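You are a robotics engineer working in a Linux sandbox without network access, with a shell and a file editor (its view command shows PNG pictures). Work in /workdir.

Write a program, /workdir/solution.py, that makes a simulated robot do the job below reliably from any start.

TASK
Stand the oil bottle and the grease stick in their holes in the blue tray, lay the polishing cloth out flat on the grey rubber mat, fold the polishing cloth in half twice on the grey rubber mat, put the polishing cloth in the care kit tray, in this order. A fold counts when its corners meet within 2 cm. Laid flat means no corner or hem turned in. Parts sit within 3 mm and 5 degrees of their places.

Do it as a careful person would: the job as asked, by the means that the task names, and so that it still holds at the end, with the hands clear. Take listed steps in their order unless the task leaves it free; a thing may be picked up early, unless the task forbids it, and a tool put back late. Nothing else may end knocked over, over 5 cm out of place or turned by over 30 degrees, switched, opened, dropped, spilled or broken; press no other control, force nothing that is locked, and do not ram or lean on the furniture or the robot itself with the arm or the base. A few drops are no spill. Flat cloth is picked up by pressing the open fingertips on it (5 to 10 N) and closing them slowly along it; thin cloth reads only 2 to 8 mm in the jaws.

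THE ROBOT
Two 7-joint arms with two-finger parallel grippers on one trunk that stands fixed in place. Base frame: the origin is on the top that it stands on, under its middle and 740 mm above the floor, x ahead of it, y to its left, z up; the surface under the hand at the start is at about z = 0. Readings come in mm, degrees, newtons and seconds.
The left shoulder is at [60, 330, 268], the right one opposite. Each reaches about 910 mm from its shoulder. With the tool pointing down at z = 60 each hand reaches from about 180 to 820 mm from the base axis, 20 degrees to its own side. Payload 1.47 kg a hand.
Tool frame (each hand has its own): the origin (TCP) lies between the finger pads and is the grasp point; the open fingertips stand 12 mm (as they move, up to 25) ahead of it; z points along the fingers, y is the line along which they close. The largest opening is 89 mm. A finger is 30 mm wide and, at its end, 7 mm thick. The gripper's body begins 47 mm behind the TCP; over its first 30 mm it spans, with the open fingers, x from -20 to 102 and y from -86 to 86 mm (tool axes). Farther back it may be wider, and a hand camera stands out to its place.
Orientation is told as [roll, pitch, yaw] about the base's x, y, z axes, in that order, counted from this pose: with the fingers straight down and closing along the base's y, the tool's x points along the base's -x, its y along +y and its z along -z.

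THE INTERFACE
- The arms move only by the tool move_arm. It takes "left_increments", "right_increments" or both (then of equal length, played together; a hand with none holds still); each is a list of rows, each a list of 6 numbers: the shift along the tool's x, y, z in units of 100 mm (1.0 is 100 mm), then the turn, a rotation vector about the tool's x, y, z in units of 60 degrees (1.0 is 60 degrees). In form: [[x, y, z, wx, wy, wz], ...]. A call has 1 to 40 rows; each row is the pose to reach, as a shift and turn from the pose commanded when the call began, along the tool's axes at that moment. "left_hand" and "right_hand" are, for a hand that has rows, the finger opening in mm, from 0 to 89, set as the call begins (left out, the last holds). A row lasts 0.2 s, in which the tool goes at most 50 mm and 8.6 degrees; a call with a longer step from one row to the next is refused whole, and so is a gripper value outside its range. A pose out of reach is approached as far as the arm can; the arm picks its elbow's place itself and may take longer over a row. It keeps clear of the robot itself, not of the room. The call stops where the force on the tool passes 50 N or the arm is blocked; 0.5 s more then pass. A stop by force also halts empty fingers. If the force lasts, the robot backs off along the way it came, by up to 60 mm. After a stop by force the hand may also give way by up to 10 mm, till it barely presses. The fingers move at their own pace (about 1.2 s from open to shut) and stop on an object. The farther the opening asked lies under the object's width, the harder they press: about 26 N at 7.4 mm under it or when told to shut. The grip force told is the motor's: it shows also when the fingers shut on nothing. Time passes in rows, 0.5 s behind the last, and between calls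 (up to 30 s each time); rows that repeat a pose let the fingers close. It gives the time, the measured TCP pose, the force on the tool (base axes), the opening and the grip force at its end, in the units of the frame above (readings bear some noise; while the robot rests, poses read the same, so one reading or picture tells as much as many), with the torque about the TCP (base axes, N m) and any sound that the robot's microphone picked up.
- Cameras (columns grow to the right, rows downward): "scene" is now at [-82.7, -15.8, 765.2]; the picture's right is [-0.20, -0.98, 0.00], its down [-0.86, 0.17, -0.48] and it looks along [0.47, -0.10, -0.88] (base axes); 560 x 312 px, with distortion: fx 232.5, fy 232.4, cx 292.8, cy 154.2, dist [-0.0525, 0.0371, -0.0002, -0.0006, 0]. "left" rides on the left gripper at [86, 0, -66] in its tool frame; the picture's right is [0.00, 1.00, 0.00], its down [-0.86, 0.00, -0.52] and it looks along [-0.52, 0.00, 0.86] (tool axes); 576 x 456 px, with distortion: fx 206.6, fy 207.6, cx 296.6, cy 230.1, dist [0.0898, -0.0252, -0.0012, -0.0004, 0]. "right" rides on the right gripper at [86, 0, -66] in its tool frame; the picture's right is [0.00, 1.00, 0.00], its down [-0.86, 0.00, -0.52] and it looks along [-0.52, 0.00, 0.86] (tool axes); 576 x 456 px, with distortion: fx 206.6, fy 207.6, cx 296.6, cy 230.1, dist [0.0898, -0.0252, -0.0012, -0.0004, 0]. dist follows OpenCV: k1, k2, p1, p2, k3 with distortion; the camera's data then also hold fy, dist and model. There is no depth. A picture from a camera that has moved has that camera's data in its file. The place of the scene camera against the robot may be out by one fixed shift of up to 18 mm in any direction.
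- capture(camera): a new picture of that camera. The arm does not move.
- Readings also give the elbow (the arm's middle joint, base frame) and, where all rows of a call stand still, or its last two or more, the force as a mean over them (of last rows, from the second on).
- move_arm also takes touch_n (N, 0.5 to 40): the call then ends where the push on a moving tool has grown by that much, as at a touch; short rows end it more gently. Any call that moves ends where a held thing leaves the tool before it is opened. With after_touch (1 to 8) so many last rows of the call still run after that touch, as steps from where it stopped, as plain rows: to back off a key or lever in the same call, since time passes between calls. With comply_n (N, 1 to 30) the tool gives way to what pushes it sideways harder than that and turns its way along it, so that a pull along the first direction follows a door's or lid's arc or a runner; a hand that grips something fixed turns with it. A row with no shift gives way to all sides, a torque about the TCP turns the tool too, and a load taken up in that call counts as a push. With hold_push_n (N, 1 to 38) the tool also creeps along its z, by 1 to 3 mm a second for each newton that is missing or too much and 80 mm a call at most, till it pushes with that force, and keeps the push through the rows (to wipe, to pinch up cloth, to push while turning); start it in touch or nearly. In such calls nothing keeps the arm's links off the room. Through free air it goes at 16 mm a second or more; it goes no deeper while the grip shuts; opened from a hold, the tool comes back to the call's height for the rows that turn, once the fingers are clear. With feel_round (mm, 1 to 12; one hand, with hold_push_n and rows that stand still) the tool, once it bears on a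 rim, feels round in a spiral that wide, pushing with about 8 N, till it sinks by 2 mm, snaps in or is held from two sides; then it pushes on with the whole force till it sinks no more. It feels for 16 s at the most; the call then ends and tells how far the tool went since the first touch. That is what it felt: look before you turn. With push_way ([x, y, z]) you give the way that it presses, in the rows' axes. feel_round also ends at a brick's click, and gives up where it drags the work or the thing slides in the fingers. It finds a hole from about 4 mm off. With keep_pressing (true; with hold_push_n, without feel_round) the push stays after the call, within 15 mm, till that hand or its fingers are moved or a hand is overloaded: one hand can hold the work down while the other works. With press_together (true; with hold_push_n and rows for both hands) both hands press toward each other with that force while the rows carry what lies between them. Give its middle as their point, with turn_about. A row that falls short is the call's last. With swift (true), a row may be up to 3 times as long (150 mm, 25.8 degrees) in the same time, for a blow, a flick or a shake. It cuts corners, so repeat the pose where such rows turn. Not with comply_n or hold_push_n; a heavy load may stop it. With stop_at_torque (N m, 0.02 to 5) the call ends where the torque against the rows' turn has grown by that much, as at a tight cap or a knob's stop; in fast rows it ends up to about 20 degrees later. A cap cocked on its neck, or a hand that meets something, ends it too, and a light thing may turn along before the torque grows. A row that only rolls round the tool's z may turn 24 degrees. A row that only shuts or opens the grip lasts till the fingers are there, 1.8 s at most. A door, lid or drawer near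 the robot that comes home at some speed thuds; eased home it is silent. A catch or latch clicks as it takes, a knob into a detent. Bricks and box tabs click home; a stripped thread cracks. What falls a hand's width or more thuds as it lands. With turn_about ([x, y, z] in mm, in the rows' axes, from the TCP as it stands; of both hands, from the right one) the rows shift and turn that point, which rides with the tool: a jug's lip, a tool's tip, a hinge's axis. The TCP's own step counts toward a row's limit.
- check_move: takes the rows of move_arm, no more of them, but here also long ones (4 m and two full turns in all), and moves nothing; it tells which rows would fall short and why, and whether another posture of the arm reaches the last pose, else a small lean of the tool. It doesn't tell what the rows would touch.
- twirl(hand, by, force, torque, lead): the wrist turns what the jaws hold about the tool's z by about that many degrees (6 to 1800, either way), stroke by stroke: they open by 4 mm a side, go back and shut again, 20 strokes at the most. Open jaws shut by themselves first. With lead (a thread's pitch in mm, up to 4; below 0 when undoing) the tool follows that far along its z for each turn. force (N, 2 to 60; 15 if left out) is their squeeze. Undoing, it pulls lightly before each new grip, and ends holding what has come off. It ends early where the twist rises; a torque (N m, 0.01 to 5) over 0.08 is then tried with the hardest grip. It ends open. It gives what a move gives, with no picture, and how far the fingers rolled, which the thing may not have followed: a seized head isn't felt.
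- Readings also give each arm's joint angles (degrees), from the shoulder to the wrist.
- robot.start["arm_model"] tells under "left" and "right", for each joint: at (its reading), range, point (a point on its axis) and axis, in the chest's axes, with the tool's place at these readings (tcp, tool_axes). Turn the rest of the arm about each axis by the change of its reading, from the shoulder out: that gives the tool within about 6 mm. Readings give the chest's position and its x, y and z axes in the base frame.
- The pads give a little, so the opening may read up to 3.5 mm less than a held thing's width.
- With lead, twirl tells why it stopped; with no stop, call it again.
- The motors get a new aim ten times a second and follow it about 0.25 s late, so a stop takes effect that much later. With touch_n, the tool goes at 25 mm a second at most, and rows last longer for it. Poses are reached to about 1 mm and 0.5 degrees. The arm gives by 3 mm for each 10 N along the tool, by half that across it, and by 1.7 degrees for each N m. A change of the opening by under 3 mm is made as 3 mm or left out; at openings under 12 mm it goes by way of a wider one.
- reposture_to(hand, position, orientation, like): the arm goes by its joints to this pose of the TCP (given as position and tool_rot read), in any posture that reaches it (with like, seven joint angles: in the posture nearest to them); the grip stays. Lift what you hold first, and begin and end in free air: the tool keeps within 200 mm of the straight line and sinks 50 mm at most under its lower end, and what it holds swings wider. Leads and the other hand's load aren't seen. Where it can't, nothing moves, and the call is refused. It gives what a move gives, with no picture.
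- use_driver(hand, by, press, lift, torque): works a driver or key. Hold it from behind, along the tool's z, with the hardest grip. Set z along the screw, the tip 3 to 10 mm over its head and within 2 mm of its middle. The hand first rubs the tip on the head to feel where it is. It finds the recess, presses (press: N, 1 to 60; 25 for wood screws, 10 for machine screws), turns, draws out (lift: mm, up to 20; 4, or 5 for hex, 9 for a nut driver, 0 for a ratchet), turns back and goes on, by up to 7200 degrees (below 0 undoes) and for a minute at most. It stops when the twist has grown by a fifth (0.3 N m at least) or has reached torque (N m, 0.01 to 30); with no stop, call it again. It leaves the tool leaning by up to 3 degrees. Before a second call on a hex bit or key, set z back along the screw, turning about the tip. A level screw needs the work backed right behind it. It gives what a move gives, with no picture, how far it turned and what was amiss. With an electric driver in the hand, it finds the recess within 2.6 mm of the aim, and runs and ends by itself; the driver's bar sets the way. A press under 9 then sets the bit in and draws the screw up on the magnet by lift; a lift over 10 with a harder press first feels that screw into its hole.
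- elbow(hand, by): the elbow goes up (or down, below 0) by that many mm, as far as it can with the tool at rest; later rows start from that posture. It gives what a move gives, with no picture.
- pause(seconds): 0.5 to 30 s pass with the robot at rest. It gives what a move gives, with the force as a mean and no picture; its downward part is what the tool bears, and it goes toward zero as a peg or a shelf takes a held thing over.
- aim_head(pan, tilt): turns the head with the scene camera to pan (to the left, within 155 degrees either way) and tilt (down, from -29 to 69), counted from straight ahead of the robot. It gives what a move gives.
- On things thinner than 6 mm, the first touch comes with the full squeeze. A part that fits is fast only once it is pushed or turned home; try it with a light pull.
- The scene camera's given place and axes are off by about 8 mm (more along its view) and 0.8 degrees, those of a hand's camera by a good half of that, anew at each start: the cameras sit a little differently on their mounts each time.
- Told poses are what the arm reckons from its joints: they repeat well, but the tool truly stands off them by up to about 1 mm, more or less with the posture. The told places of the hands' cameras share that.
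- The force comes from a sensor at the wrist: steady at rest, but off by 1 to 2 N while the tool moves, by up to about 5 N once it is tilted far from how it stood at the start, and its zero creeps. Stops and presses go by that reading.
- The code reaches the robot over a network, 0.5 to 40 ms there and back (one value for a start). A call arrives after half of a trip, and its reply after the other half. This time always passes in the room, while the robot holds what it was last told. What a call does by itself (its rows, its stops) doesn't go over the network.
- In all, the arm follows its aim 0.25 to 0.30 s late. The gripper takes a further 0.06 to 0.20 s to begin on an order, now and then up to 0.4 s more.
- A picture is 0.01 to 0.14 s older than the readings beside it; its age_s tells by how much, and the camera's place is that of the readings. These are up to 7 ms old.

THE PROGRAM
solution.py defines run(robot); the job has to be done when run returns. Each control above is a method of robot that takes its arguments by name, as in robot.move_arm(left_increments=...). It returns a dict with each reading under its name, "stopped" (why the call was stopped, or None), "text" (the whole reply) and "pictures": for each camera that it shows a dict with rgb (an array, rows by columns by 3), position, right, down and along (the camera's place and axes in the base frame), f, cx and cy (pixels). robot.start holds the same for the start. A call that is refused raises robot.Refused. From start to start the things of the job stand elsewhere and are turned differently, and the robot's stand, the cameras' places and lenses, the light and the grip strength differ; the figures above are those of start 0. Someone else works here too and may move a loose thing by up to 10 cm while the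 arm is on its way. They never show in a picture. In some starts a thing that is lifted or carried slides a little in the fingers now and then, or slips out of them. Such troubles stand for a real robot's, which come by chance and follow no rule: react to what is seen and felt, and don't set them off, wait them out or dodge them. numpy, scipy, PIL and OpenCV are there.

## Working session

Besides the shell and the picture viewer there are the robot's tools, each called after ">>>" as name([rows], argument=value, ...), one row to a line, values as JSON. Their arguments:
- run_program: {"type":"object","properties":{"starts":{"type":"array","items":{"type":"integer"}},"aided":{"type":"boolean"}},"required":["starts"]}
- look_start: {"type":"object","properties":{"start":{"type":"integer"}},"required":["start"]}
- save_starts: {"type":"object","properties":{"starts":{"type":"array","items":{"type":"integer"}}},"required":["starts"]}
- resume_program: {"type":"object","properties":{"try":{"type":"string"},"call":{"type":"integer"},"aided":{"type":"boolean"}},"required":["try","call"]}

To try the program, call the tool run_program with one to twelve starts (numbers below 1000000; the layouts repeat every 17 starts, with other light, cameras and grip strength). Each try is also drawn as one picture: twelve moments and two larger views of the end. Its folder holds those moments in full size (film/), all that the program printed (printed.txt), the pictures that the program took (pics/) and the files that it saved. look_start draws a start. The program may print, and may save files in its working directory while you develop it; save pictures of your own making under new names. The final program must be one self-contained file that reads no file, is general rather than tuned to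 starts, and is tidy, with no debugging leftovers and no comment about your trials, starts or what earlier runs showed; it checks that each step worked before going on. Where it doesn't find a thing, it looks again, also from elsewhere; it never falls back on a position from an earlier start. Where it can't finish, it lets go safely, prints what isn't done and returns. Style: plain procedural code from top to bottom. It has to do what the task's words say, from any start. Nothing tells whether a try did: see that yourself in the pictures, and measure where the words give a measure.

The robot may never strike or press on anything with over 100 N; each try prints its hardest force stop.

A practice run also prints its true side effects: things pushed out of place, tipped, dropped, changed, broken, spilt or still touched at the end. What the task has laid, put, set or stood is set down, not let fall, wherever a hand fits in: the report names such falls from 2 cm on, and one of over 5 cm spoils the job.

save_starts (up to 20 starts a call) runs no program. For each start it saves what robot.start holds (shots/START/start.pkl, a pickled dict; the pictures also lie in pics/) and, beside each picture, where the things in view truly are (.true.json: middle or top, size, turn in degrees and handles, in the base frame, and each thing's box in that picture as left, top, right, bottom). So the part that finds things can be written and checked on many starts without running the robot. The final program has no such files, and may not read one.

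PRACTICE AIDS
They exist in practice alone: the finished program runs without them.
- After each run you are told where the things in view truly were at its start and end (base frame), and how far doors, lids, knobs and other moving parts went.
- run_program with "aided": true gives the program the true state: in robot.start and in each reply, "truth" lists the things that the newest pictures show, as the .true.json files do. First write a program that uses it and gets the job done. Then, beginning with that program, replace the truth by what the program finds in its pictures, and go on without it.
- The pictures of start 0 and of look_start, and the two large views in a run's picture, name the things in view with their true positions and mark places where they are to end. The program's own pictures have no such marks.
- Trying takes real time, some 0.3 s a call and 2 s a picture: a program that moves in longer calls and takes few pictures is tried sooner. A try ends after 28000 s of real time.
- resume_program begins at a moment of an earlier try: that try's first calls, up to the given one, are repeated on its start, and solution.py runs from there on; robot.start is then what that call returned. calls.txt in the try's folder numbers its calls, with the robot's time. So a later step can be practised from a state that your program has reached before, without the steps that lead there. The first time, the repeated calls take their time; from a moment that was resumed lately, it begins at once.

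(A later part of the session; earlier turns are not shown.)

```bash
cd /workdir; cat src/p1_sight.py
```

```text
# ---------------------------------------------------------------- pictures

def camera_frame(picture, mount):
    axes = picture["told_axes"]
    return picture["told_place"] + axes @ mount[:3], axes @ turn(mount[3:])


def prepared(shot, camera):
    """A picture with its camera's mount and colour cast corrected."""
    picture = dict(shot, camera=camera, told_place=np.array(shot["position"], float),
                   told_axes=np.c_[shot["right"], shot["down"], shot["along"]])
    picture["place"], picture["axes"] = camera_frame(picture, G["mount"][camera])
    picture["rgb"] = shot["rgb"].astype(np.float32) * G["gain"][camera].astype(np.float32)
    k1, k2, _, _, k3 = shot["dist"]
    r2 = np.arange(1, 6, 0.05)
    picture["widest"] = r2[np.argmax(np.r_[1 + 3 * k1 * r2 + 5 * k2 * r2 ** 2 + 7 * k3 * r2 ** 3, 0][1:] < 0.2)]
    return picture


def capture(camera):
    return prepared(G["robot"].capture(camera=camera)["pictures"][camera], camera)


def project(picture, points):
    x, y, z = np.moveaxis((points - picture["place"]) @ picture["axes"], -1, 0)
    x, y = x / np.maximum(z, 1e-3), y / np.maximum(z, 1e-3)
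    k1, k2, p1, p2, k3 = picture["dist"]
    seen = x * x + y * y < picture["widest"]
    r2 = np.minimum(x * x + y * y, picture["widest"])
    radial = 1 + r2 * (k1 + r2 * (k2 + r2 * k3))
    column = picture["f"] * (x * radial + 2 * p1 * x * y + p2 * (r2 + 2 * x * x)) + picture["cx"]
    row = picture["fy"] * (y * radial + p1 * (r2 + 2 * y * y) + 2 * p2 * x * y) + picture["cy"]
    return np.where(seen, [row, column], -1e4)


def ramp(value, low, high):
    return np.clip((value - low) / (high - low), 0, 1)


def layer(picture, name):
    """How much each pixel has of a colour, 0 to 1, or its plain brightness."""
    if name not in picture:
        r, g, b = np.moveaxis(cv2.GaussianBlur(picture["rgb"], (0, 0), 0.6), -1, 0)
        total = r + g + b + 30
        plain = ramp((np.maximum(np.maximum(r, g), b) - np.minimum(np.minimum(r, g), b)) / total, 0.11, 0.07)
        picture.update(
            seen=np.ones_like(r), light=(r + g + b) / 3, redness=r,
            green=ramp((g - r) / total, 0.07, 0.12) * ramp((b - g) / total, 0.06, 0.03),
            grey=plain * ramp(g, 65, 85) * ramp(g, 215, 185),
            white=plain * ramp(g, 80, 120),
            black=ramp(g - r, 22, 12) * ramp(b - r, 25, 15) * ramp(np.maximum(r, g), 115, 85),
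            red=ramp((r - g) / total, 0.12, 0.34),
            yellow=ramp((g - b) / total, 0.06, 0.19) * ramp((r - g) / total, 0.24, 0.17) * ramp(r - g, -12, 2),
            blue=ramp((b - r) / total, 0.25, 0.33) * ramp((g - r) / total, 0.10, 0.15) * ramp(b - g, 5, 20),
            sky=ramp((b - g) / total, 0.02, 0.06) * ramp(b, 55, 90)
            * ramp((b - r) / total, 0.06, 0.10) * ramp((b - r) / total, 0.33, 0.26))
    return picture[name]


def colour(picture, name, points):
    return map_coordinates(layer(picture, name), project(picture, points), order=1)


def grid(middle, half, cell):
    steps = np.arange(-half, half + cell / 2, cell)
    return np.stack(np.meshgrid(middle[0] + steps, middle[1] + steps, indexing="ij"), -1)


def look_down(hand, target, height, turned=None):
    """Take a picture with the hand's camera from above a place."""
    if turned is None:
        now = yaw_and_lean(hand, *pose_of(hand))[0]
        turned = np.clip(wrist_turn(hand, target, now), 30, 330)
        turned = min(turned + np.arange(-180, 181, 30), key=lambda t: abs(t - turned) / 30 + 99 * (not 30 <= t <= 330)
                     + view_cost(hand, target, height, azimuth(hand, target) + SIDE[hand] * t))
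    yaw = azimuth(hand, target) + SIDE[hand] * turned
    travel({hand: tip_pose(hand, view_tip(target, height, yaw), yaw)}, grip=89, exact=False)
    return capture(hand)


def view_tip(target, height, yaw):
    return at(target[:2] + (70 - 0.4 * height) * way(yaw), height)


def view_cost(hand, target, height, yaw):
    tip = view_tip(target, height, yaw)
    hindrance = sum(max(260 - length(tip[:2] - 50 * way(yaw) - pose_of(h)[0][:2]), 0) for h in G["holding"])
    return strain(hand, tip) / 3 + yaw_cost(hand, [tip], [yaw]) + hindrance / 5


def survey():
    travel({})
    G["survey"] = capture("scene")
    return G["survey"]


def search_pictures(hands, first=None):
    """Pictures for a search: where the thing was last, from the head, then from all over the table."""
    if first is not None:
        yield look_down(min(hands, key=lambda hand: strain(hand, at(first, 280))), first, 280)
    yield survey()
    for angle, hand in itertools.product((-10, -45, 30), hands):
        yield look_down(hand, G["shoulder"][hand][:2] + 400 * way(SIDE[hand] * angle), 300)
    yield look_down("left", G["shoulder"]["left"][:2] + 620 * way(-5), 280)


def best_rectangle(picture, middle, half, z, size, bands, cell, angles):
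    """The rectangle that best shows each colour in its band, which is counted outward from the edge."""
    ground = grid(middle, half, cell)
    maps = [colour(picture, name, at(ground, z)).astype(np.float32) for name, _, _ in bands]
    stamp = grid((0, 0), cell * np.ceil((length(size) / 2 + 30) / cell), cell)
    best = (-1, None, None)
    for angle in angles:
        outside = (np.abs(local(stamp, (0, 0), angle)) - np.divide(size, 2)).max(-1)
        score = 0
        for image, (_, inner, outer) in zip(maps, bands):
            band = ramp(outside, inner - cell / 2, inner + cell / 2) * ramp(outside, outer + cell / 2, outer - cell / 2)
            score += cv2.filter2D(image, -1, np.float32(band / band.sum()), borderType=cv2.BORDER_CONSTANT)
        if score.max() / len(bands) > best[0]:
            best = (score.max() / len(bands), ground.reshape(-1, 2)[score.argmax()], float(angle))
    return best


# ---------------------------------------------------------------- the mat, and the cameras' mounts

def rough_mat(picture, middle, half):
    bands = [("grey", -400, -6), ("grey", -22, -6), ("green", 4, 16)]
    return best_rectangle(picture, middle, half, MAT_Z, MAT_SIZE, bands, 5, range(0, 180, 2))


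def mat_edges(picture, middle, angle):
    """Sight lines, in camera axes, to points on the mat's edges, and the side each belongs to."""
    across = np.arange(-18, 18.1, 0.25)
    points, sides = [], []
    for side in range(4):
        out, along = way(angle + 90 * side), way(angle + 90 * side + 90)
        for s in np.linspace(-0.46, 0.46, 40) * MAT_SIZE[1 - side % 2]:
            line = at(middle + s * along + np.outer(MAT_SIZE[side % 2] / 2 + across, out), MAT_Z)
            pixels = project(picture, line).T
            pixel = np.clip(36 / max(length(pixels[-1] - pixels[0]), 1e-3) / 0.25, 2, 14)
            slope = gaussian_filter1d(colour(picture, "redness", line), 0.7 * pixel, order=1)
            k = int(np.argmin(slope))
            inside, outside = k - int(3 * pixel), k + int(3 * pixel)
            if inside < 0 or outside >= len(line) or colour(picture, "seen", line).min() < 1:
                continue
            if colour(picture, "grey", line[[inside]]) > 0.8 and colour(picture, "green", line[[outside]]) > 0.8:
                points.append(line[k])
                sides.append(side)
    return unit((np.reshape(points, (-1, 3)) - picture["place"]) @ picture["axes"]), np.array(sides, int)


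def fit_mat(pictures, middle, angle):
    """Fit the mat's place and the cameras' mounts together to the edges in several pictures."""
    cameras = sorted({picture["camera"] for picture in pictures})

    def mount(x, camera):
        return x[3 + 6 * cameras.index(camera):][:6]

    def misses(x):
        out = [mount(x, camera) / np.repeat([25, 1.5] if camera == "scene" else [6, 0.7], 3) for camera in cameras]
        for picture, (rays, sides) in zip(pictures, edges):
            place, axes = camera_frame(picture, mount(x, picture["camera"]))
            rays = rays @ axes.T
            distance = (MAT_Z - place[2]) / rays[:, 2]
            hit = place[:2] + distance[:, None] * rays[:, :2]
            off = ((hit - x[:2]) * way(x[2] + 90 * sides).T).sum(1) - np.take(MAT_SIZE, sides % 2) / 2
            out.append(off * -rays[:, 2] * picture["f"] / distance / 0.5)
        return np.concatenate(out)

    x = np.r_[middle, angle, np.concatenate([G["mount"][camera] for camera in cameras])]
    for _ in range(3):
        for picture in pictures:
            picture["place"], picture["axes"] = camera_frame(picture, mount(x, picture["camera"]))
        edges = [mat_edges(picture, x[:2], x[2]) for picture in pictures]
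        x = least_squares(misses, x, loss="soft_l1").x
    if sum(len(sides) for _, sides in edges) < 50 * len(cameras) or np.median(np.abs(misses(x))) > 1:
        raise RuntimeError("the mat's edges were not seen well")
    G["mount"].update({camera: mount(x, camera) for camera in cameras})
    G["mat"] = (x[:2], x[2])


def balance(picture, middle):
    """Take the mat's grey as the camera's measure of colour."""
    spots = at(grid(middle, 150, 15).reshape(-1, 2), MAT_Z)
    pixels = project(picture, spots[colour(picture, "grey", spots) > 0.8]).round().astype(int)
    if pixels.shape[1] > 20:
        G["gain"][picture["camera"]] *= np.array([130, 135, 140]) / np.median(picture["rgb"][tuple(pixels)], 0)


def find_mat():
    for first in search_pictures(HANDS):
        score, first_middle, angle = rough_mat(first, (400, 100), 650)
        if score > 0.62:
            break
    else:
        raise RuntimeError("the mat was not found")
    pictures, middle = [], first_middle
    for hand in ("right", "left"):
        pictures.append(look_down(hand, middle, 310, 130))
        _, middle, angle = rough_mat(pictures[-1], middle, 330)
        balance(pictures[-1], middle)
        corners = [middle + a * 150 * way(angle) + b * 130 * way(angle + 90) for a in (-1, 1) for b in (-1, 1)]
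        corners.sort(key=lambda corner: abs(length(corner - G["shoulder"][hand][:2]) - 460))
        pictures += [look_down(hand, corners[0], 210, 40), look_down(hand, corners[1], 130, 220)]
    if first["camera"] == "scene":
        balance(first, first_middle)
        G["mount"]["scene"][:3] += first["told_axes"].T @ at(middle - first_middle, 0)
        pictures.append(first)
    fit_mat(pictures, middle, angle)


# ---------------------------------------------------------------- the tray

def fit_hole(picture, near, radius, reach):
    """The best round rim of this radius near a place, dark inside: its contrast and its middle."""
    spokes = way(np.arange(0, 360, 7.5)).T
    for half, cell in ((reach, 1.5), (1.5, 0.25)):
        middles = grid(near, half, cell).reshape(-1, 1, 2)
        inner, outer = (colour(picture, "light", at(middles + r * spokes, STRIP_Z)) for r in (radius - 1.2, radius + 2))
        contrast = np.sqrt(np.clip((outer - inner) / (outer + 5), 0, 0.6)).mean(1)
        contrast *= colour(picture, "black", at(middles + (radius + 3) * spokes, STRIP_Z)).mean(1) > 0.6
        near = middles[contrast.argmax(), 0]
    return contrast.max(), near


def fit_tray(picture, near):
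    """The tray's middle and the direction from its hole strip to its bay, or None."""
    bands = [("blue", -5, 0), ("green", 4, 14)]
    _, middle, angle = best_rectangle(picture, near, 330, TRAY_Z, TRAY_SIZE, bands, 4, range(0, 180, 3))
    score, middle, angle = best_rectangle(picture, middle, 210, TRAY_Z, TRAY_SIZE, bands, 1.5, angle + np.arange(-3, 3.1))
    strip = grid((0, 0), 20, 5).reshape(-1, 2) * (1, 5)
    ends = [at(middle - (STRIP_OFFSET + strip[:, :1]) * way(a) + strip[:, 1:] * way(a + 90), STRIP_Z)
            for a in (angle + 90, angle - 90)]
    dark = [colour(picture, "black", end).mean() for end in ends]
    return (middle, angle + (90, -90)[np.argmax(dark)]) if score > 0.5 and max(dark) > 0.25 else None


def tell_holes(picture, middle, angle):
    """Which end of the strip has which part's hole, told by their sizes, or None."""
    def contrasts(ends):
        return [fit_hole(picture, middle - STRIP_OFFSET * way(angle) + end * HOLE_OFFSET * way(angle + 90),
                         part["hole"], 9)[0] for end, part in zip(ends, PARTS.values())]
    ends = max(((1, -1), (-1, 1)), key=lambda ends: sum(contrasts(ends)))
    return dict(zip(PARTS, ends)) if min(contrasts(ends)) > 0.3 else None


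def find_tray():
    bands = [("blue", -400, -5), ("green", 8, 25)]
    for picture in search_pictures(["left"], G["tray"] and G["tray"][0]):
        score, near, _ = best_rectangle(picture, G["shoulder"]["left"][:2] + (250, 0), 620, TRAY_Z / 2, TRAY_SIZE,
                                        bands, 6, range(0, 180, 6))
        if score > 0.45:
            if picture["camera"] == "scene" or length(picture["place"][:2] - near) > 200:
                picture = look_down("left", near, 280)
            tray = fit_tray(picture, near)
            G["hole end"] = G["hole end"] or tray and tell_holes(picture, *tray)
            if tray and G["hole end"]:
                G["tray"], G["tray picture"] = tray, picture
                G["stowed"] = {name: hole_of(name) for name in G["stowed"]}
                return
    raise RuntimeError("the tray was not found")


def hole_of(name):
    middle, angle = G["tray"]
    return middle - STRIP_OFFSET * way(angle) + G["hole end"][name] * HOLE_OFFSET * way(angle + 90)


# ---------------------------------------------------------------- finding the bottle and the stick

def ground_height(points):
    height = np.where(beyond_mat(points) < 0, MAT_Z, 0.0)
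    if G["tray"]:
        on_strip = local(points, *G["tray"])[..., 0] < -STRIP_OFFSET + 30
        height = np.where(beyond_tray(points) < 0, np.where(on_strip, STRIP_Z, TRAY_FLOOR), height)
    return height


def part_match(picture, part, foot, axis, lowest=0):
    """Draw the part over the picture: how well its colours agree, and how much table shows round it."""
    across = unit(np.cross(axis, (0.1, 0.2, 1.0)))
    spokes = way(np.arange(0, 360, 15)).T @ [across, np.cross(axis, across)]
    level = (picture["place"] - foot) @ axis
    rings = sorted((ring for ring in part["outline"] if ring[2] > lowest), key=lambda ring: -abs(ring[0] + ring[2] - 2 * level))
    hulls = project(picture, np.array([np.r_[foot + max(z0, lowest) * axis + r0 * spokes, foot + z1 * axis + r1 * spokes]
                                       for z0, r0, z1, r1, _ in rings])).transpose(1, 2, 0)
    low, high = np.floor(hulls.min((0, 1))).astype(int), np.ceil(hulls.max((0, 1))).astype(int)
    margin = 3 + (high - low).min() // 4
    if (low < -margin).any() or (high >= np.add(picture["rgb"].shape[:2], margin)).any() or (high - low).max() > 330:
        return 0, 0
    low, high = np.maximum(low - margin, 0), np.minimum(high + margin, picture["rgb"].shape[:2])
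    box = np.s_[low[0]:high[0], low[1]:high[1]]
    drawing = np.zeros((*(3 * (high - low)), 3), np.uint8)
    for hull, ring in zip(hulls, rings):
        corners = np.int32(((hull - low)[:, ::-1] * 3 + 1) * 16)
        cv2.fillConvexPoly(drawing, cv2.convexHull(corners), [255 * (c == ring[4]) for c in part["colours"]], shift=4)
    drawing = cv2.GaussianBlur(cv2.resize(drawing, tuple((high - low)[::-1]), interpolation=cv2.INTER_AREA) / 255, (0, 0), 0.7)
    whole = drawing.sum(-1)
    around = (1 - whole) / (1 - whole).sum()
    agreement = []
    for k, name in enumerate(part["colours"]):
        drawn, shown = drawing[..., k], layer(picture, name)[box]
        if name in ("white", "black"):
            # These two count outside the drawing only where the ground has little of them.
            shown = shown * np.maximum(np.minimum(2 * whole, 1), 1 - 4 * (shown * around).sum())
        slack = 0.02 * whole.sum() + 4
        agreement.append((2 * (drawn * shown).sum() + slack) / ((drawn ** 2).sum() + (shown ** 2).sum() + slack))
    table = np.max([layer(picture, name)[box] for name in ("green", "grey", "blue")], 0)
    return np.prod(agreement) ** (1 / len(agreement)), (table * around).sum()


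def part_pose(part, x):
    """A foot and an axis: of a part standing at x, y, or lying there toward a third number's bearing."""
    if len(x) == 2:
        return at(x, ground_height(x)), UP
    axis = at(way(x[2]), 0)
    return at(x[:2], ground_height(x[:2]) + part["width"] / 2) - part["key height"] * axis, axis


def climb(quality, x):
    """The best quality near a first guess, and where it is."""
    simplex = np.vstack([x, x + np.diag([3, 3, 8][:len(x)])])
    result = minimize(lambda x: -quality(x), x, method="Nelder-Mead",
                      options=dict(initial_simplex=simplex, xatol=0.1, fatol=0.01))
    return -result.fun, result.x


def fit_upright(picture, name, foot, lowest=0):
    """An upright part whose foot is at a known height: its quality of match and its place."""
    return climb(lambda x: part_match(picture, PARTS[name], at(x, foot[2]), UP, lowest)[0], foot[:2])


def sightings(picture, name, near=(400, 50), reach=700):
    """What may be the part, standing or lying, best first: each its quality of match, foot and axis."""
    part = PARTS[name]
    spots = grid(near, reach, 3)
    reachable = (spots[..., 0] > 30) & (np.minimum(*(length(spots - G["shoulder"][hand][:2]) for hand in HANDS)) < 820)
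    found = []
    for lying in (False, True):
        height = part["width"] / 2 if lying else part["key height"]
        mask = reachable & (colour(picture, part["colours"][0], at(spots, ground_height(spots) + height)) > 0.5)
        _, _, stats, middles = cv2.connectedComponentsWithStats(np.uint8(mask))
        for middle in middles[(stats[:, 4] > 8) & (stats[:, 4] < 700)]:
            spot = spots[0, 0] + 3 * middle[::-1]
            tries = [np.r_[spot, angle] for angle in range(0, 360, 20)] if lying else [spot]
            x = max(tries, key=lambda x: part_match(picture, part, *part_pose(part, x))[0])
            agreement, table = part_match(picture, part, *part_pose(part, x))
            if agreement > 0.3 and table > 0.3:
                quality, x = climb(lambda x: part_match(picture, part, *part_pose(part, x))[0] - 0.03 * lying, x)
                # The tray's blue floor dulls the match.
                found.append((quality + 0.08 * (ground_height(x[:2]) == TRAY_FLOOR), *part_pose(part, x)))
    return sorted(found, key=lambda sighting: -sighting[0]) + [(0, None, None)]


def nearer_hand(place):
    return min(HANDS, key=lambda hand: strain(hand, at(place, 100)) + length(place[:2] - G["shoulder"][hand][:2]) / 10)


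def look_aslant(hand, place):
    """A picture that shows the side of what stands at a place. From above, a black cap looks like a hole."""
    return look_down(hand, place[:2] + 100 * way(azimuth(hand, place) - SIDE[hand] * 30), 190, 150)


def find_part(name):
    """A part's foot and axis. What is not seen plainly gets a closer look."""
    looked_at = []
    for picture in search_pictures(("right", "left")):
        for quality, foot, axis in sightings(picture, name)[:3]:
            if 0.45 < quality < 0.88 and all(length(foot - place) > 60 for place in looked_at):
                looked_at.append(foot)
                quality, foot, axis = sightings(look_aslant(nearer_hand(foot), foot), name, foot[:2], 130)[0]
            if quality >= 0.86:
                return foot, axis
    raise RuntimeError("the %s was not found" % name)


# ---------------------------------------------------------------- the cloth's outline

def cloth_outline(picture, near, half, z=MAT_Z + 1, cell=1.0):
    """The edge of the largest yellow patch, anticlockwise, with a point to each mm."""
    ground = grid(near, half, cell)
    yellow = cv2.GaussianBlur(colour(picture, "yellow", at(ground, z)), (0, 0), 0.8) > 0.5
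    contours = cv2.findContours(np.uint8(yellow), cv2.RETR_EXTERNAL, cv2.CHAIN_APPROX_NONE)[0]
    contour = max(contours, key=cv2.contourArea, default=None)
    if contour is None or cv2.contourArea(contour) * cell ** 2 < 4000:
        return None
    points = ground[0, 0] + cell * contour[:, 0, ::-1]
    points = gaussian_filter1d(points[::1 if area(points) > 0 else -1], 1.5, axis=0, mode="wrap")
    run = np.r_[0, np.cumsum(length(np.roll(points, -1, 0) - points))]
    return np.stack([np.interp(np.arange(0, run[-1]), run, np.r_[x, x[0]]) for x in points.T], 1)


def area(outline):
    x, y = outline.T
    return (x @ np.roll(y, -1) - y @ np.roll(x, -1)) / 2


def box_of(outline):
    """The corners, anticlockwise, of the smallest rectangle round an outline."""
    box = cv2.boxPoints(cv2.minAreaRect(np.float32(outline))).astype(float)
    return box[::1 if area(box) > 0 else -1]


def inward_of(outline, reach=12):
    along = unit(np.roll(outline, -reach, 0) - np.roll(outline, reach, 0))
    return along[:, ::-1] * (-1, 1)


def bends(outline):
    """How sharply the outline turns at each point; above zero at a tip."""
    before, after = outline - np.roll(outline, 30, 0), np.roll(outline, -30, 0) - outline
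    return gaussian_filter1d(wrap(bearing(after.T) - bearing(before.T)), 2, mode="wrap")


def tips_of(picture, outline):
    """The outline's tips that are in plain view, in order. A tip's fault is how unlike a flat corner it looks."""
    outside = at(outline - 7 * inward_of(outline, 4), MAT_Z)
    free = sum(colour(picture, name, outside) for name in ("green", "grey"))
    bend = bends(outline)
    tips = []
    for k in np.flatnonzero((bend > 35) & (bend == maximum_filter1d(bend, 41, mode="wrap"))):
        runs = [(k + sign * np.arange(10, 60)) % len(outline) for sign in (1, -1)]
        if min(free[run].mean() for run in runs) > 0.5:
            (_, along_a), (_, along_b) = lines = [line_through(outline[run]) for run in runs]
            blunt = length(meeting(*lines) - outline[k])
            tips.append({"index": k, "place": meeting(*lines) if blunt < 15 else outline[k], "inward": unit(along_a + along_b),
                         "fault": blunt + 2 * max(waviness(outline[run]) for run in runs) + 20 * abs(along_a @ along_b)})
    return tips


def line_through(points):
    along = np.linalg.svd(points - points.mean(0), full_matrices=False)[2][0]
    return points.mean(0), along * np.sign(along @ (points[-1] - points[0]))


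def meeting(first, second):
    (a, along_a), (b, along_b) = first, second
    return a + np.linalg.lstsq(np.c_[along_a, -along_b], b - a, rcond=None)[0][0] * along_a


def waviness(points):
    middle, along = line_through(points)
    return np.abs(local(points, middle, bearing(along))[:, 1]).max()


def sides_of(corners):
    return length(np.roll(corners, -1, 0) - corners)


def corners_of(outline):
    """Where the four straight sides of an outline meet, whatever its own corners do; None if it has no such sides."""
    box = box_of(outline)
    if area(outline) < 0.85 * area(box):
        return None
    runs = []
    for a, b in zip(box, np.roll(box, -1, 0)):
        along, depth = local(outline, a, bearing(b - a)).T
        runs.append(outline[(np.abs(along / length(b - a) - 0.5) < 0.36) & (depth < 50)])
    if min(map(len, runs)) < 50 or max(map(waviness, runs)) > 9:
        return None
    return np.array([meeting(line_through(runs[k - 1]), line_through(runs[k])) for k in range(4)])


def corner_seen(picture, corner, inward):
    """Where the hems at a corner would meet, and by how much the cloth differs from a flat corner there."""
    outline, axes = cloth_outline(picture, corner, 140), bearing(inward) - 45
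    points = local(np.empty((0, 2)) if outline is None else outline, corner, axes)
    hems = [points[(np.abs(points[:, 1 - k] - 58) < 16) & (np.abs(points[:, k]) < 22), k] for k in (0, 1)]
    if min(map(len, hems)) < 20:
        raise RuntimeError("the cloth is no longer where it was")
    offset = np.array([np.median(hem) for hem in hems])
    near = points[length(points - offset) < 70] - offset
    depth, aside = local(near, (0, 0), 45).T
    blunt = np.ptp(aside[depth < depth.min() + 6]) - 14
    fault = max(length(near[depth.argmin()]), blunt, np.abs(near[near.max(1) < 42].min(1)).max(initial=0))
    return corner + offset @ [way(axes), way(axes + 90)], fault


def tip_near(picture, guess, inward, reach):
    """The cloth's tip nearest to a guess that points much the same way, or None."""
    outline = cloth_outline(picture, guess, reach + 110)
    tips = [] if outline is None else tips_of(picture, outline)
    places = [tip["place"] for tip in tips if length(tip["place"] - guess) < reach and tip["inward"] @ inward > 0.4]
    return min(places, key=lambda place: length(place - guess), default=None)


def look_at_cloth(hand, near, height=320):
    picture = look_down(hand, near, height)
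    return picture, cloth_outline(picture, near, 420)


def find_cloth():
    """A picture from above the cloth's middle, and its outline there."""
    rough = (cloth_outline(picture, (380, 50), 650, 10, 3) for picture in search_pictures(HANDS))
    for near in itertools.chain([G["cloth"]], (None if o is None else box_of(o).mean(0) for o in rough)):
        for _ in range(0 if near is None else 3):
            picture, outline = look_at_cloth(nearer_hand(near), near)
            if outline is None:
                break
            G["cloth"] = box_of(outline).mean(0)
            if length(G["cloth"] - near) < 40:
                return picture, outline
            near = G["cloth"]
    raise RuntimeError("the cloth was not found")
```

```bash
cd /workdir; cat src/p2_parts.py; cat dev/x5.py; cat dev/build.sh dev/ed.py dev/sum.py
```

```text
# ---------------------------------------------------------------- carrying the bottle and the stick

def things_around(name):
    """What a hand with this part has to keep clear of, as rows of x, y, height and radius."""
    things = [(*G["shoulder"][hand][:2], 400, 70) for hand in HANDS]
    for other, part in PARTS.items():
        if other in G["stowed"]:
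            things.append((*G["stowed"][other], HOLE_FLOOR + part["height"], part["width"] / 2))
        elif other != name:
            quality, foot, _ = sightings(G["survey"], other)[0]
            things += [(*foot[:2], part["height"], part["width"] / 2)] if quality > 0.6 else []
    outline = cloth_outline(G["survey"], (350, 50), 550, 10, 3)
    return np.array(things + ([] if outline is None else [(*point, 35, 0) for point in outline[::15]]))


def crowding(points, things, room):
    """By how much each point comes nearer than room to the nearest thing."""
    return np.maximum(room + things[:, 3] - length(points[..., None, :2] - things[:, :2]), 0).max(-1)


def holding_pose(hand, grasp, foot, axis=UP):
    """The hand's pose on a part. It pitches about the line along which the fingers close."""
    hold = foot + grasp["height"] * axis
    turned, pitch = (grasp["turned"], grasp["pitch"]) if axis[2] else (grasp["turned lying"], grasp["pitch"] - 90)
    R = tool(azimuth(hand, hold) + SIDE[hand] * turned) @ turn((0, pitch, 0))
    return hold - grasp["depth"] * R[:, 2], R


def plan_grasp(hand, name, foot, axis, goal, things):
    """The cost and the make of the best grasp that takes a part from where it is to stand at goal."""
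    def cost(grasp):
        total = abs(grasp["pitch"]) / 2 + abs(grasp["turned"] - 150) / 30
        total += 5 * max(abs(grasp.get("turned lying", 180) - 180) - 165, 0)
        for p, R in (holding_pose(hand, grasp, foot, axis), holding_pose(hand, grasp, goal)):
            points = (p + GRIPPER @ R.T)[:, None]
            inside = np.minimum(things[:, 3] - length(points[..., :2] - things[:, :2]), things[:, 2] - points[..., 2])
            total += 5 * overreach(hand, p, R) + 2 * max(inside.max() + 22, 0)
        return total

    if axis[2]:
        grasps = [{"pitch": pitch, "turned": turned, "depth": 12,
                   "height": TRAY_Z + way(abs(pitch)) @ (TIP - 12, 15)}
                  for pitch in range(-32, 33, 8) for turned in range(45, 316, 15)]
    else:
        grasps = [{"pitch": 75, "turned": 180, "depth": 31 - PARTS[name]["width"] / 2, "height": 43,
                   "turned lying": wrist_turn(hand, foot + 43 * axis, bearing(axis) + 180)}]
    best = min(grasps, key=cost)
    return cost(best), best


def plan_route(start, end, things):
    """Places every 20 mm or so of a way over the table, straight or with one bend, that has room to spare."""
    bends = grid((start + end) / 2, 210, 30).reshape(-1, 1, 2)
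    count = int(length(end - start) / 50) + 4
    steps = np.arange(1, count + 1)[:, None] / count
    routes = np.concatenate([start + steps * (bends - start), bends + steps * (end - bends)], 1)
    table = (colour(G["survey"], "green", at(routes, 0)) > 0.5) | (ground_height(routes) > 0)
    cost = length(bends[:, 0] - start) + length(bends[:, 0] - end)
    tight = crowding(routes, things, 55)
    return routes[np.argmin(cost * (1 + (~table).mean(1)) + 20 * tight.max(1) + 20 * tight.mean(1))]


def take_part(hand, name, foot, axis, goal, things):
    """Look at a part from just above it until it stays put, then grip it. Gives the grasp and where it was."""
    part = PARTS[name]
    for _ in range(4):
        grasp = plan_grasp(hand, name, foot, axis, goal, things)[1]
        p, R = holding_pose(hand, grasp, foot, axis)
        travel({hand: (p + HOVER * UP, R)}, grip=part["width"] + 24)
        picture = capture(hand)
        quality, seen_foot, seen_axis = sightings(picture, name, foot[:2], 150)[0]
        if quality < 0.8 and axis[2]:
            quality, seen = fit_upright(picture, name, foot)
            seen_foot, seen_axis = at(seen, foot[2]), UP
        if quality < 0.8:
            raise RuntimeError("the %s is no longer where it was" % name)
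        settled = length(seen_foot - foot) < 12 and length(seen_axis - axis) < 0.12
        foot, axis = seen_foot, seen_axis
        if settled:
            break
    else:
        raise RuntimeError("the %s was not seen twice in one place" % name)
    p, R = holding_pose(hand, grasp, foot, axis)
    move({hand: [(p + HOVER * UP, R)]})
    if move({hand: [(p, R)]}, step=5, touch_n=5) and pose_of(hand)[0][2] > p[2] + 4:
        raise RuntimeError("the fingers touched something beside the %s" % name)
    stay([hand], grip=part["width"] - 9)
    G["holding"][hand] = part["width"] - 6
    check_hold()
    return grasp, foot, axis


def carry(hand, grasp, axis, places, height):
    move({hand: [holding_pose(hand, grasp, at(place, height), axis) for place in places]}, step=25)


def set_down(hand, name, grasp, foot):
    if not move({hand: [holding_pose(hand, grasp, foot - 8 * UP)]}, step=4, touch_n=3):
        raise RuntimeError("the %s did not come to stand" % name)
    open_and_rise(hand, name)


def open_and_rise(hand, name):
    release([hand], PARTS[name]["width"] + 20)
    move({hand: [shifted(hand, HOVER * UP)]}, step=30)


def relay_part(name, foot, axis, things):
    """Stand a part on the mat, where the left hand can take it."""
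    spots = grid(G["mat"][0], 160, 40).reshape(-1, 2)
    spot = at(min(spots[beyond_mat(spots) < -60], key=lambda spot: (
        sum(strain(hand, at(spot, 30)) for hand in HANDS) + crowding(spot, things, 120)
        + length(spot - foot[:2]) / 10 + max(length(spot - G["shoulder"]["left"][:2]) - 560, 0))), MAT_Z)
    hand = min(HANDS, key=lambda hand: plan_grasp(hand, name, foot, axis, spot, things)[0] - SIDE[hand] * foot[1] / 10)
    grasp, foot, axis = take_part(hand, name, foot, axis, spot, things)
    route = [foot[:2], *plan_route(foot[:2], spot[:2], things)]
    over_tray = G["tray"] and beyond_tray(route).min() < 40
    carry(hand, grasp, axis, route, OVER_TRAY + 12 if over_tray else max(foot[2], MAT_Z) + LOW)
    if not axis[2]:
        move({hand: [shifted(hand, 30 * UP), holding_pose(hand, grasp, spot + 18 * UP)]})
    set_down(hand, name, grasp, spot)
    return spot


def held_offset(name, grasp, picture):
    """Where the part in the left hand is seen, against where the grasp would have it."""
    p, R = pose_of("left")
    foot = p + grasp["depth"] * R[:, 2] - grasp["height"] * UP
    quality, seen = fit_upright(picture, name, foot)
    if quality < 0.8 or length(seen - foot[:2]) > 6:
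        raise RuntimeError("the %s has slid in the fingers" % name)
    return seen - foot[:2]


def seat_part(name, grasp):
    """With the part held beside its hole: look at both, and lower the one into the other."""
    picture = capture("left")
    contrast, hole = fit_hole(picture, hole_of(name), PARTS[name]["hole"], 12)
    if contrast < 0.4:
        raise RuntimeError("the hole for the %s was not seen" % name)
    p, R = holding_pose("left", grasp, at(hole - held_offset(name, grasp, picture), HOLE_FLOOR))
    move({"left": [(p + (OVER_TRAY - HOLE_FLOOR) * UP, R)]}, step=20, rest=1)
    move({"left": [(p - 5 * UP, R)]}, step=3, touch_n=4)
    for feel in ({}, {"feel_round": 6}):
        if pose_of("left")[0][2] > p[2] + 6:
            stay(["left"], 8, hold_push_n=10, push_way=(R.T @ -UP).tolist(), **feel)
    check_hold()
    if pose_of("left")[0][2] > p[2] + 10:
        raise RuntimeError("the %s did not go into its hole" % name)


def insert_part(name, foot, things):
    grasp, foot, _ = take_part("left", name, foot, UP, at(hole_of(name), HOLE_FLOOR), things)
    beside = hole_of(name) + 50 * way(azimuth("left", hole_of(name)) + grasp["turned"])
    route = np.r_[[foot[:2]], plan_route(foot[:2], beside, things)]
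    gate = max(np.argmax(np.r_[beyond_tray(route[:-1]), 0] < 45) - 1, 0)
    carry("left", grasp, UP, route[:gate + 1], foot[2] + LOW)
    try:
        carry("left", grasp, UP, route[[gate]], OVER_TRAY)
        held_offset(name, grasp, capture("left"))
        carry("left", grasp, UP, route[gate:], OVER_TRAY)
        seat_part(name, grasp)
    except RuntimeError:
        check_hold()
        here = pose_of("left")[0][:2]
        if length(here - route[gate]) > 20:
            move({"left": [(at(here, OVER_TRAY + 70), pose_of("left")[1])]}, step=15)
            carry("left", grasp, UP, route[gate:length(route - here).argmin() + 1][::-1], OVER_TRAY + 12)
        set_down("left", name, grasp, at(route[gate], 0))
        raise
    open_and_rise("left", name)


def stands_in_hole(name, picture):
    quality, seen = fit_upright(picture, name, at(hole_of(name), HOLE_FLOOR), STRIP_Z - HOLE_FLOOR)
    on_top = fit_upright(picture, name, at(seen + 15 * unit(picture["place"][:2] - seen), STRIP_Z))[0]
    return quality > max(on_top, 0.7) and length(seen - hole_of(name)) < 12


def stow_part(name):
    if G["tray"]:
        find_tray()
    if not (G["tray"] and stands_in_hole(name, G["tray picture"]) and stands_in_hole(name, look_aslant("left", hole_of(name)))):
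        foot, axis = find_part(name)
        things = things_around(name)
        if not axis[2] or foot[1] < -150 or strain("left", foot + 30 * UP) > 20:
            foot = relay_part(name, foot, axis, things)
        find_tray()
        insert_part(name, foot, things)
        if not stands_in_hole(name, capture("left")):
            raise RuntimeError("the %s is not seen standing in its hole" % name)
    G["stowed"][name] = hole_of(name)
LIMIT = 640
import os
START = int(os.getcwd().split("start")[-1]) if "start" in os.getcwd().split("/")[-1] else None
def _after(name, text, then=None):
    f = globals()[name]
    def _w(*a, **k):
        if G["reading"]["t"] > LIMIT and name in ("shake_out", "lay_again"): raise SystemError("time")
        out = f(*a, **k)
        print(text(*a), "t%.0f" % G["reading"]["t"], _cloth())
        if then: then()
        return out
    globals()[name] = _w
_after("shake_out", lambda *a: "# shaken")
_after("lay_again", lambda *a: "# relaid")
_after("lies_spread", lambda c: "# FLAT? " + ("none" if c is None else "%s mat %.0f" % (sides_of(c).round(), beyond_mat(c).max())))
_cs = corner_seen
def corner_seen(picture, corner, inward):
    q, fault = _cs(picture, corner, inward); c = true_corners(); k = length(c[:, :2] - q).argmin()
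    print("#c %d f%.0f(%.0f,z%.0f)" % (k, fault, length(c[k, :2] - q), c[k, 2]))
    return q, fault
_after("flatten", lambda: "# FLAT sides %s z %s" % (sides_of(true_corners()).round(), true_corners()[:, 2]))
_pl = play
def play(*a, **k):
    s = _pl(*a, **k)
    if s and "touch_n" not in k and "left the tool" not in s: print("# STOP", s[:120], reading("left", "joint angles"), reading("right", "joint angles"))
    return s
_ld = lay_down
def lay_down(grips, stations):
    centre, facing, _ = hem_between(*map(fingertips, HANDS)); ahead = (true_corners()[:, :2] - centre[:2]) @ way(facing)
    _ld(grips, stations)
    body = unit((stations[4][0] - stations[-1][0])[:2]); side = np.sign(body @ way(hem_between(*map(fingertips, HANDS))[1]))
    G["tops"] = G.get("tops", [])[-1:] + [side * ahead > 0]
    G["roll"] = np.degrees(np.arccos(stations[-1][1][2, 2]))
def layers_true():
    t1, t2 = G["tops"]; return true_corners()[np.argsort(np.where(t2, np.where(t1, 3, 2), np.where(t1, 0, 1)))]
def frame():
    c = true_corners(); mid = np.array(D["truth"]["polishing cloth"]["centre"][:2]); across = way(bearing(G["body"]) + 90)
    return np.array([G["body"], np.sign((c[:, :2].mean(0) - mid) @ across) * across])
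def offs():
    c = layers_true(); l = (c[:, :2] - c[:3, :2].mean(0)) @ frame().T
    return " ".join("(%3.0f %3.0f z%2.0f)" % (*p, z) for p, z in zip(l, c[:, 2])) + " max %.0f" % max(length(a - b) for a in c for b in c)
def say(what): print("# " + what, offs(), "t%.0f" % G["reading"]["t"], _cloth())
def fold1_text():
    c, top = true_corners(), G["tops"][-1]; t = way(bearing(G["body"]) + 90); out = []
    for e in (1, -1):
        ks = np.argsort(e * c[:, :2] @ t)[2:]; ks = ks[np.argsort(top[ks])]; d = c[ks[1]] - c[ks[0]]
        out.append("T-B (%3.0f out %3.0f) zB%2.0f zT%2.0f" % (d[:2] @ G["body"], e * d[:2] @ t, c[ks[0], 2], c[ks[1], 2]))
    return " | ".join(out)
_after("fold", lambda n: "# FOLD1 " + fold1_text() if n == 1 else "# FOLD2 r%.0f " % G["roll"] + offs())

def peek_side(tag):
    body, loose = frame(); corner = true_corners()[:, :2].mean(0); in_tray = beyond_tray(corner) < 60
    best = None
    for inward in (unit(-body - loose), -body):
        tip = at(corner - 10 * inward - 15 * loose * (inward @ body < -0.9), 95 if in_tray else 55)
        for hand in HANDS:
            cost = strain(hand, tip) + yaw_cost(hand, [tip], [bearing(inward)]) + 10 * (inward @ body < -0.9)
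            if best is None or cost < best[0]: best = (cost, hand, tip, bearing(inward))
    cost, hand, tip, yaw = best
    if cost < 45:
        travel({hand: tip_pose(hand, tip, yaw)}, grip=89, exact=False); G["tag"] = tag; capture(hand)
def peek_top(tag):
    body, loose = frame(); spot = true_corners()[:, :2].mean(0) - 20 * (body + loose); G["tag"] = tag
    look_down(nearer_hand(spot), spot, 115)
def peeks(tag):
    peek_side(tag); peek_top(tag)

def finger_choice(spot, direction):
    return min(itertools.product(HANDS, bearing(direction) + np.array([-90, 90])),
               key=lambda c: strain(c[0], at(spot, MAT_Z)) + yaw_cost(c[0], [at(spot, MAT_Z)], [c[1]]))
def wipe(spot, stroke):
    hand, yaw = finger_choice(spot, stroke)
    smooth({hand: (spot + stroke, -unit(stroke), yaw)}, [(10 + s, 20) for s in np.linspace(length(stroke), 0, 2 + int(length(stroke) / 8))])
def pat(corner, body, loose):
    edge = corner - 13 * loose
    hand, yaw = finger_choice(edge, body); grip = (edge, -body, yaw); z = ground_height(edge - 30 * body)
    travel({hand: jaws_pose(hand, grip, 50, 0, 62)}, grip=0, rest=1, exact=False)
    move({hand: [jaws_pose(hand, grip, depth, 0, z + h) for depth, h in ((50, 35), (40, 18), (22, 13), (11, 10))]}, step=15, rest=1)
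    press_on([hand])
    move({hand: [shifted(hand, 60 * UP)]})
def wipe_top_layer(corners):
    peeks("fold2")
    F = frame(); c = layers_true()[:, :2] @ F.T
    need = np.clip(c[:3].max(0) - (0, 4) - c[3], 0, 20)
    if length(need) > 2:
        wipe((c[3] - 45) @ F, (need + 3.5 * unit(need)) @ F)
        say("WIPED %s" % need.round())
    if true_corners()[:, 2].max() > 12:
        pat(layers_true()[3, :2], *F); say("PATTED")
    peek_top("wiped")
    G["loose"] = None
def VARIANT():
    return int(G["robot"].start["right_position"][0] * 10) if START is None else START
_dib = draw_into_bay
def draw_into_bay(edge, inward):
    deep = VARIANT() % 2
    PINCH_FOLDED[:] = [(34, 62), (45, 62), (56, 62), (56, 46), (56, 32), (56, 18), (56, 0)] if deep else [(36, 54), (48, 54), (48, 40), (48, 27), (48, 14), (48, 0)]
    G["drawing"] = True
    _dib(edge, inward)
    G["drawing"] = False
    say("DRAWN %s" % ("deep" if deep else "shallow"))
    peeks("drawn")
    F = frame(); c = (layers_true()[:, :2] - bay_middle()) @ F.T
    short = c[:3, 0].max() - c[3, 0]
    print("# in bay", c.round().tolist(), "loose to strip" if F[1] @ way(G["tray"][1]) < 0 else "loose away", "tray", D["truth"]["care kit tray"]["centre"])
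    if 7 < short < 40:
        y = c[:, 1].min() - 22
        if VARIANT() // 2 % 2 and short > 11:
            edge = bay_middle() + np.array([c[:3, 0].max(), y]) @ F; hand, yaw = finger_choice(edge, F[0])
            gaps = np.linspace(short + 9, 13, 2 + int(short / 9))
            grips = {hand: (edge, -F[0], yaw)}
            smooth(grips, [(5 + gap, gap) for gap in gaps]); say("PINWIPE")
        else:
            wipe(bay_middle() + np.array([c[3, 0] - 32, y]) @ F, (BAY / 2 - c[3, 0] - 1) * F[0]); say("WALLWIPE")
        print("# in bay", ((layers_true()[:, :2] - bay_middle()) @ F.T).round().tolist(), "tray", D["truth"]["care kit tray"]["centre"])
    c = (layers_true()[:, :2] - bay_middle()) @ F.T
    if np.ptp(true_corners()[:, 2]) > 7:
        pat(bay_middle() + np.minimum(c[3], BAY / 2 - 8) @ F, *F); say("PATTED")
    peek_top("end")
_tu = take_up
def take_up(hands):
    if G.get("drawing"): say("pinched g%.1f" % reading("left", "finger_gap")); G["tag"] = "pinched"; capture("left")
    _tu(hands)
    if G.get("drawing"): print("#c gap%.1f" % reading("left", "finger_gap"))
_after("stow_cloth", lambda: "# STOWED")
#!/bin/bash
# build.sh [extra.py]  -> dev solution with hooks
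cd /workdir
cat src/p[0-9]*.py dev/trace.py dev/res.py $(for f in "$@"; do echo dev/$f; done) dev/hooks.py > solution.py
python3 -m py_compile solution.py && wc -l solution.py
def sub(f,a,b):
    f='/workdir/src/'+f if not f.startswith('/') else f
    s=open(f).read(); assert s.count(a)==1,(f,a,s.count(a)); open(f,'w').write(s.replace(a,b))
def cut(f,a,b,new):
    f='/workdir/src/'+f
    s=open(f).read(); i=s.index(a); j=s.index(b,i) if b else len(s); open(f,'w').write(s[:i]+new+s[j:])
# sum.py run [starts] -> the story of each start
import sys,glob,re
for f in sorted(glob.glob('/workdir/runs/%s_start*/log.txt'%sys.argv[1]),key=lambda f:int(re.findall(r'start(\d+)',f)[0])):
    s=re.findall(r'start(\d+)',f)[0]
    if len(sys.argv)>2 and s not in sys.argv[2:]: continue
    out=[]
    for l in open(f):
        l=l.rstrip()
        if l.startswith('# FLAT?'): continue
        if l.startswith('#c'): out.append(l[3:].replace(' ',':')); continue
        if l.startswith(('# shaken','# relaid')): out.append('%s%s'%(l[2],re.findall(r'open \d(\.\d+)',l)[0] if ' open 1' not in l else '1.0'))
        elif l.startswith('#'): out.append('\n   '+re.sub(r' +',' ',re.sub(r' C \[\[.*?\]\]','',l[2:])))
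        elif l.startswith(('Trouble','Not done','While','CRASH','@')): out.append('[%s]'%l.replace('Trouble: the ','')[:70])
    print('==',s,' '.join(out))
```

```bash
cd /workdir; cat tmp/t8.py; cat tmp/list.txt | head -40; cat dev/x4.py; cat tmp/t4.py
```

```text
import sys; sys.argv=['x']
exec(open('/workdir/dev/pk2.py').read())
def top_layer_lag(picture, corner, axes):
    z = ground_height(corner - 40 * axes.sum(0)) + 4 * LAYER
    outline = cloth_outline(picture, corner, 120, z)
    near = outline[length(outline - corner) < 45]
    corner = (near @ axes.T).max(0) @ axes
    depth, slope, run = np.arange(-8, 40, 0.5), np.linspace(-0.25, 0.25, 11), np.arange(18, 56, 2)
    lags = []; sc=[]
    for out, along in (axes, axes[::-1]):
        lines = corner - (depth[:, None, None] + slope[:, None] * run)[..., None] * out - run[:, None] * along
        inside, edge = (colour(picture, "redness", at(lines - by * out, z)) for by in (1.5, -1))
        contrast = np.percentile((inside - edge) / (inside + 10), 30, axis=-1)
        contrast = contrast * (depth[:,None] + slope * 35 > -3)
        best=contrast.max(1); mid = (depth[:, None] + slope * 36)
        strong = contrast > TH
        if not strong.any(): lags.append(0); sc.append(0); continue
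        group = strong & (mid > mid[strong].max() - 3)
        k = np.unravel_index(np.argmax(contrast * group), contrast.shape)
        lags.append(depth[k[0]] + 8 * slope[k[1]]); sc.append(contrast[k])
    return np.array(lags), np.array(sc)
TH=0.035
rows=[]
for f in sorted(glob.glob('/workdir/runs/08[467]_start*/v*peek*.pkl')):
    d=pickle.load(open(f,'rb'))
    if d['G']['folds']!=2 or d['all']['polishing cloth']['lies_open']>0.3: continue
    G.pop('tops',None); G.pop('tag',None)
    c,body,loose=packet(d); pic=prepared(d['pic'],d['cam']); F=np.array([body,loose]); l=c[:,:2]@F.T
    lag,sc=top_layer_lag(pic,l.max(0)@F+np.random.randn(2)*3,F)
    print(f.split('/')[-2].replace('_start',':'),'top ' if 'peek_top' in f else 'side',G.get('tag',''),'seen',lag.round(),sc.round(2),'=%.0f'%length(np.maximum(lag,0)),'true',(l.max(0)-l[3]).round(),'z%.0f'%c[3,2],'max %.0f'%max(length(a-b) for a in c for b in c))
runs/087_start102/v032_l_look_at_cloth-find_cloth-flatt.pkl runs/087_start102/v038_l_look_at_cloth-find_cloth-flatt.pkl runs/087_start102/v060_l_look_at_cloth-find_cloth-flatt.pkl runs/087_start103/v036_l_look_at_cloth-find_cloth-flatt.pkl runs/087_start103/v042_l_look_at_cloth-find_cloth-flatt.pkl runs/087_start103/v048_l_look_at_cloth-find_cloth-flatt.pkl runs/087_start103/v054_l_look_at_cloth-find_cloth-flatt.pkl runs/087_start104/v034_l_look_at_cloth-find_cloth-flatt.pkl runs/087_start104/v040_l_look_at_cloth-find_cloth-flatt.pkl runs/087_start107/v062_l_look_at_cloth-find_cloth-flatt.pkl runs/087_start109/v031_l_look_at_cloth-find_cloth-flatt.pkl runs/087_start109/v040_l_look_at_cloth-find_cloth-flatt.pkl runs/087_start109/v057_l_look_at_cloth-find_cloth-flatt.pkl runs/087_start112/v031_l_look_at_cloth-find_cloth-flatt.pkl runs/087_start112/v042_l_look_at_cloth-find_cloth-flatt.pkl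 runs/087_start112/v045_l_look_at_cloth-find_cloth-flatt.pkl runs/087_start112/v048_l_look_at_cloth-find_cloth-flatt.pkl runs/087_start108/v059_l_look_at_cloth-find_cloth-flatt.pklLIMIT = 750
def pairs():
    c = true_corners(); return "pairs " + " ".join("%.0f" % v for v in sorted(length(c[i] - c[j]) for i in range(4) for j in range(i))[:6])
def offs(c, body):
    c = c[np.argsort(c[:, 2])]; l = local(c, c[0, :2], bearing(body))
    return " ".join("(%3.0f %3.0f z%2.0f)" % (*p, z) for p, z in zip(l, c[:, 2])) + " max %.0f" % max(length(a - b) for a in c for b in c)
def groups():
    c = true_corners()
    if G["folds"] == 2: return [c]
    c = c[np.argsort(c[:, :2] @ way(bearing(G["body"]) + 90))]; return [c[:2], c[2:]]
def peek():
    for c in groups():
        corner = c[:, :2].mean(0); mid = np.array(D["truth"]["polishing cloth"]["centre"][:2]); across = way(bearing(G["body"]) + 90)
        inward = unit(-G["body"] + np.sign((mid - corner) @ across) * across); tip = at(corner - 10 * inward, 50 if beyond_tray(corner) > 60 else 70)
        hand = min(HANDS, key=lambda h: strain(h, tip) + yaw_cost(h, [tip], [bearing(inward)]))
        if strain(hand, tip) + yaw_cost(hand, [tip], [bearing(inward)]) < 30:
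            travel({hand: tip_pose(hand, tip, bearing(inward))}, grip=89, exact=False); capture(hand)
def _after(name, text, then=None):
    f = globals()[name]
    def _w(*a, **k):
        if G["reading"]["t"] > LIMIT and name in ("shake_out", "lay_again"): raise SystemError("time")
        out = f(*a, **k)
        print(text(*a), "t%.0f" % G["reading"]["t"], _cloth())
        if then: then()
        return out
    globals()[name] = _w
_after("shake_out", lambda *a: "# shaken")
_after("lay_again", lambda *a: "# relaid")
_after("lies_spread", lambda c: "# FLAT? " + ("none" if c is None else "%s mat %.0f" % (sides_of(c).round(), beyond_mat(c).max())))
_cs = corner_seen
def corner_seen(picture, corner, inward):
    q, fault = _cs(picture, corner, inward); c = true_corners(); k = length(c[:, :2] - q).argmin()
    print("#c %d f%.0f(%.0f,z%.0f)" % (k, fault, length(c[k, :2] - q), c[k, 2]))
    return q, fault
_ut = untwist
def untwist(hand):
    t, j = G["reading"]["t"], reading(hand, "joint angles"); _ut(hand)
    if G["reading"]["t"] > t: print("  UNTWIST", hand, j, "->", reading(hand, "joint angles"), "%.1f s" % (G["reading"]["t"] - t))
_after("flatten", lambda: "# FLAT sides %s z %s" % (sides_of(true_corners()).round(), true_corners()[:, 2]))
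_after("fold", lambda n: "# FOLD%d " % n + " | ".join(offs(c, G["body"]) for c in groups()), peek)
_after("draw_into_bay", lambda *a: "# DRAWN " + offs(true_corners(), G["body"]))
_after("stow_cloth", lambda: "# STOWED")
_after("wipe_top_layer", lambda *a: "# WIPED " + offs(true_corners(), G["body"]))
_pl = play
def play(*a, **k):
    s = _pl(*a, **k)
    if s and "touch_n" not in k and "left the tool" not in s: print("# STOP", s[:120], reading("left", "joint angles"), reading("right", "joint angles"))
    return s
exec(open('/workdir/dev/mock.py').read())
for f in 'ABC':
    Mock(f); G['folds']=None; G['cloth']=None; M.update(cloth=rect(np.array([200,-150]),10,220,200),taut=[350,350]+[280]*20); M['verbose']=False
    T=time.time()
    flatten(); print(corners_of(find_cloth()[1]), time.time()-T)
    lay_again(*plan_relay(*find_cloth()))
    fold(1); fold(2); print(time.time()-T); stow_cloth(); let_go()
```

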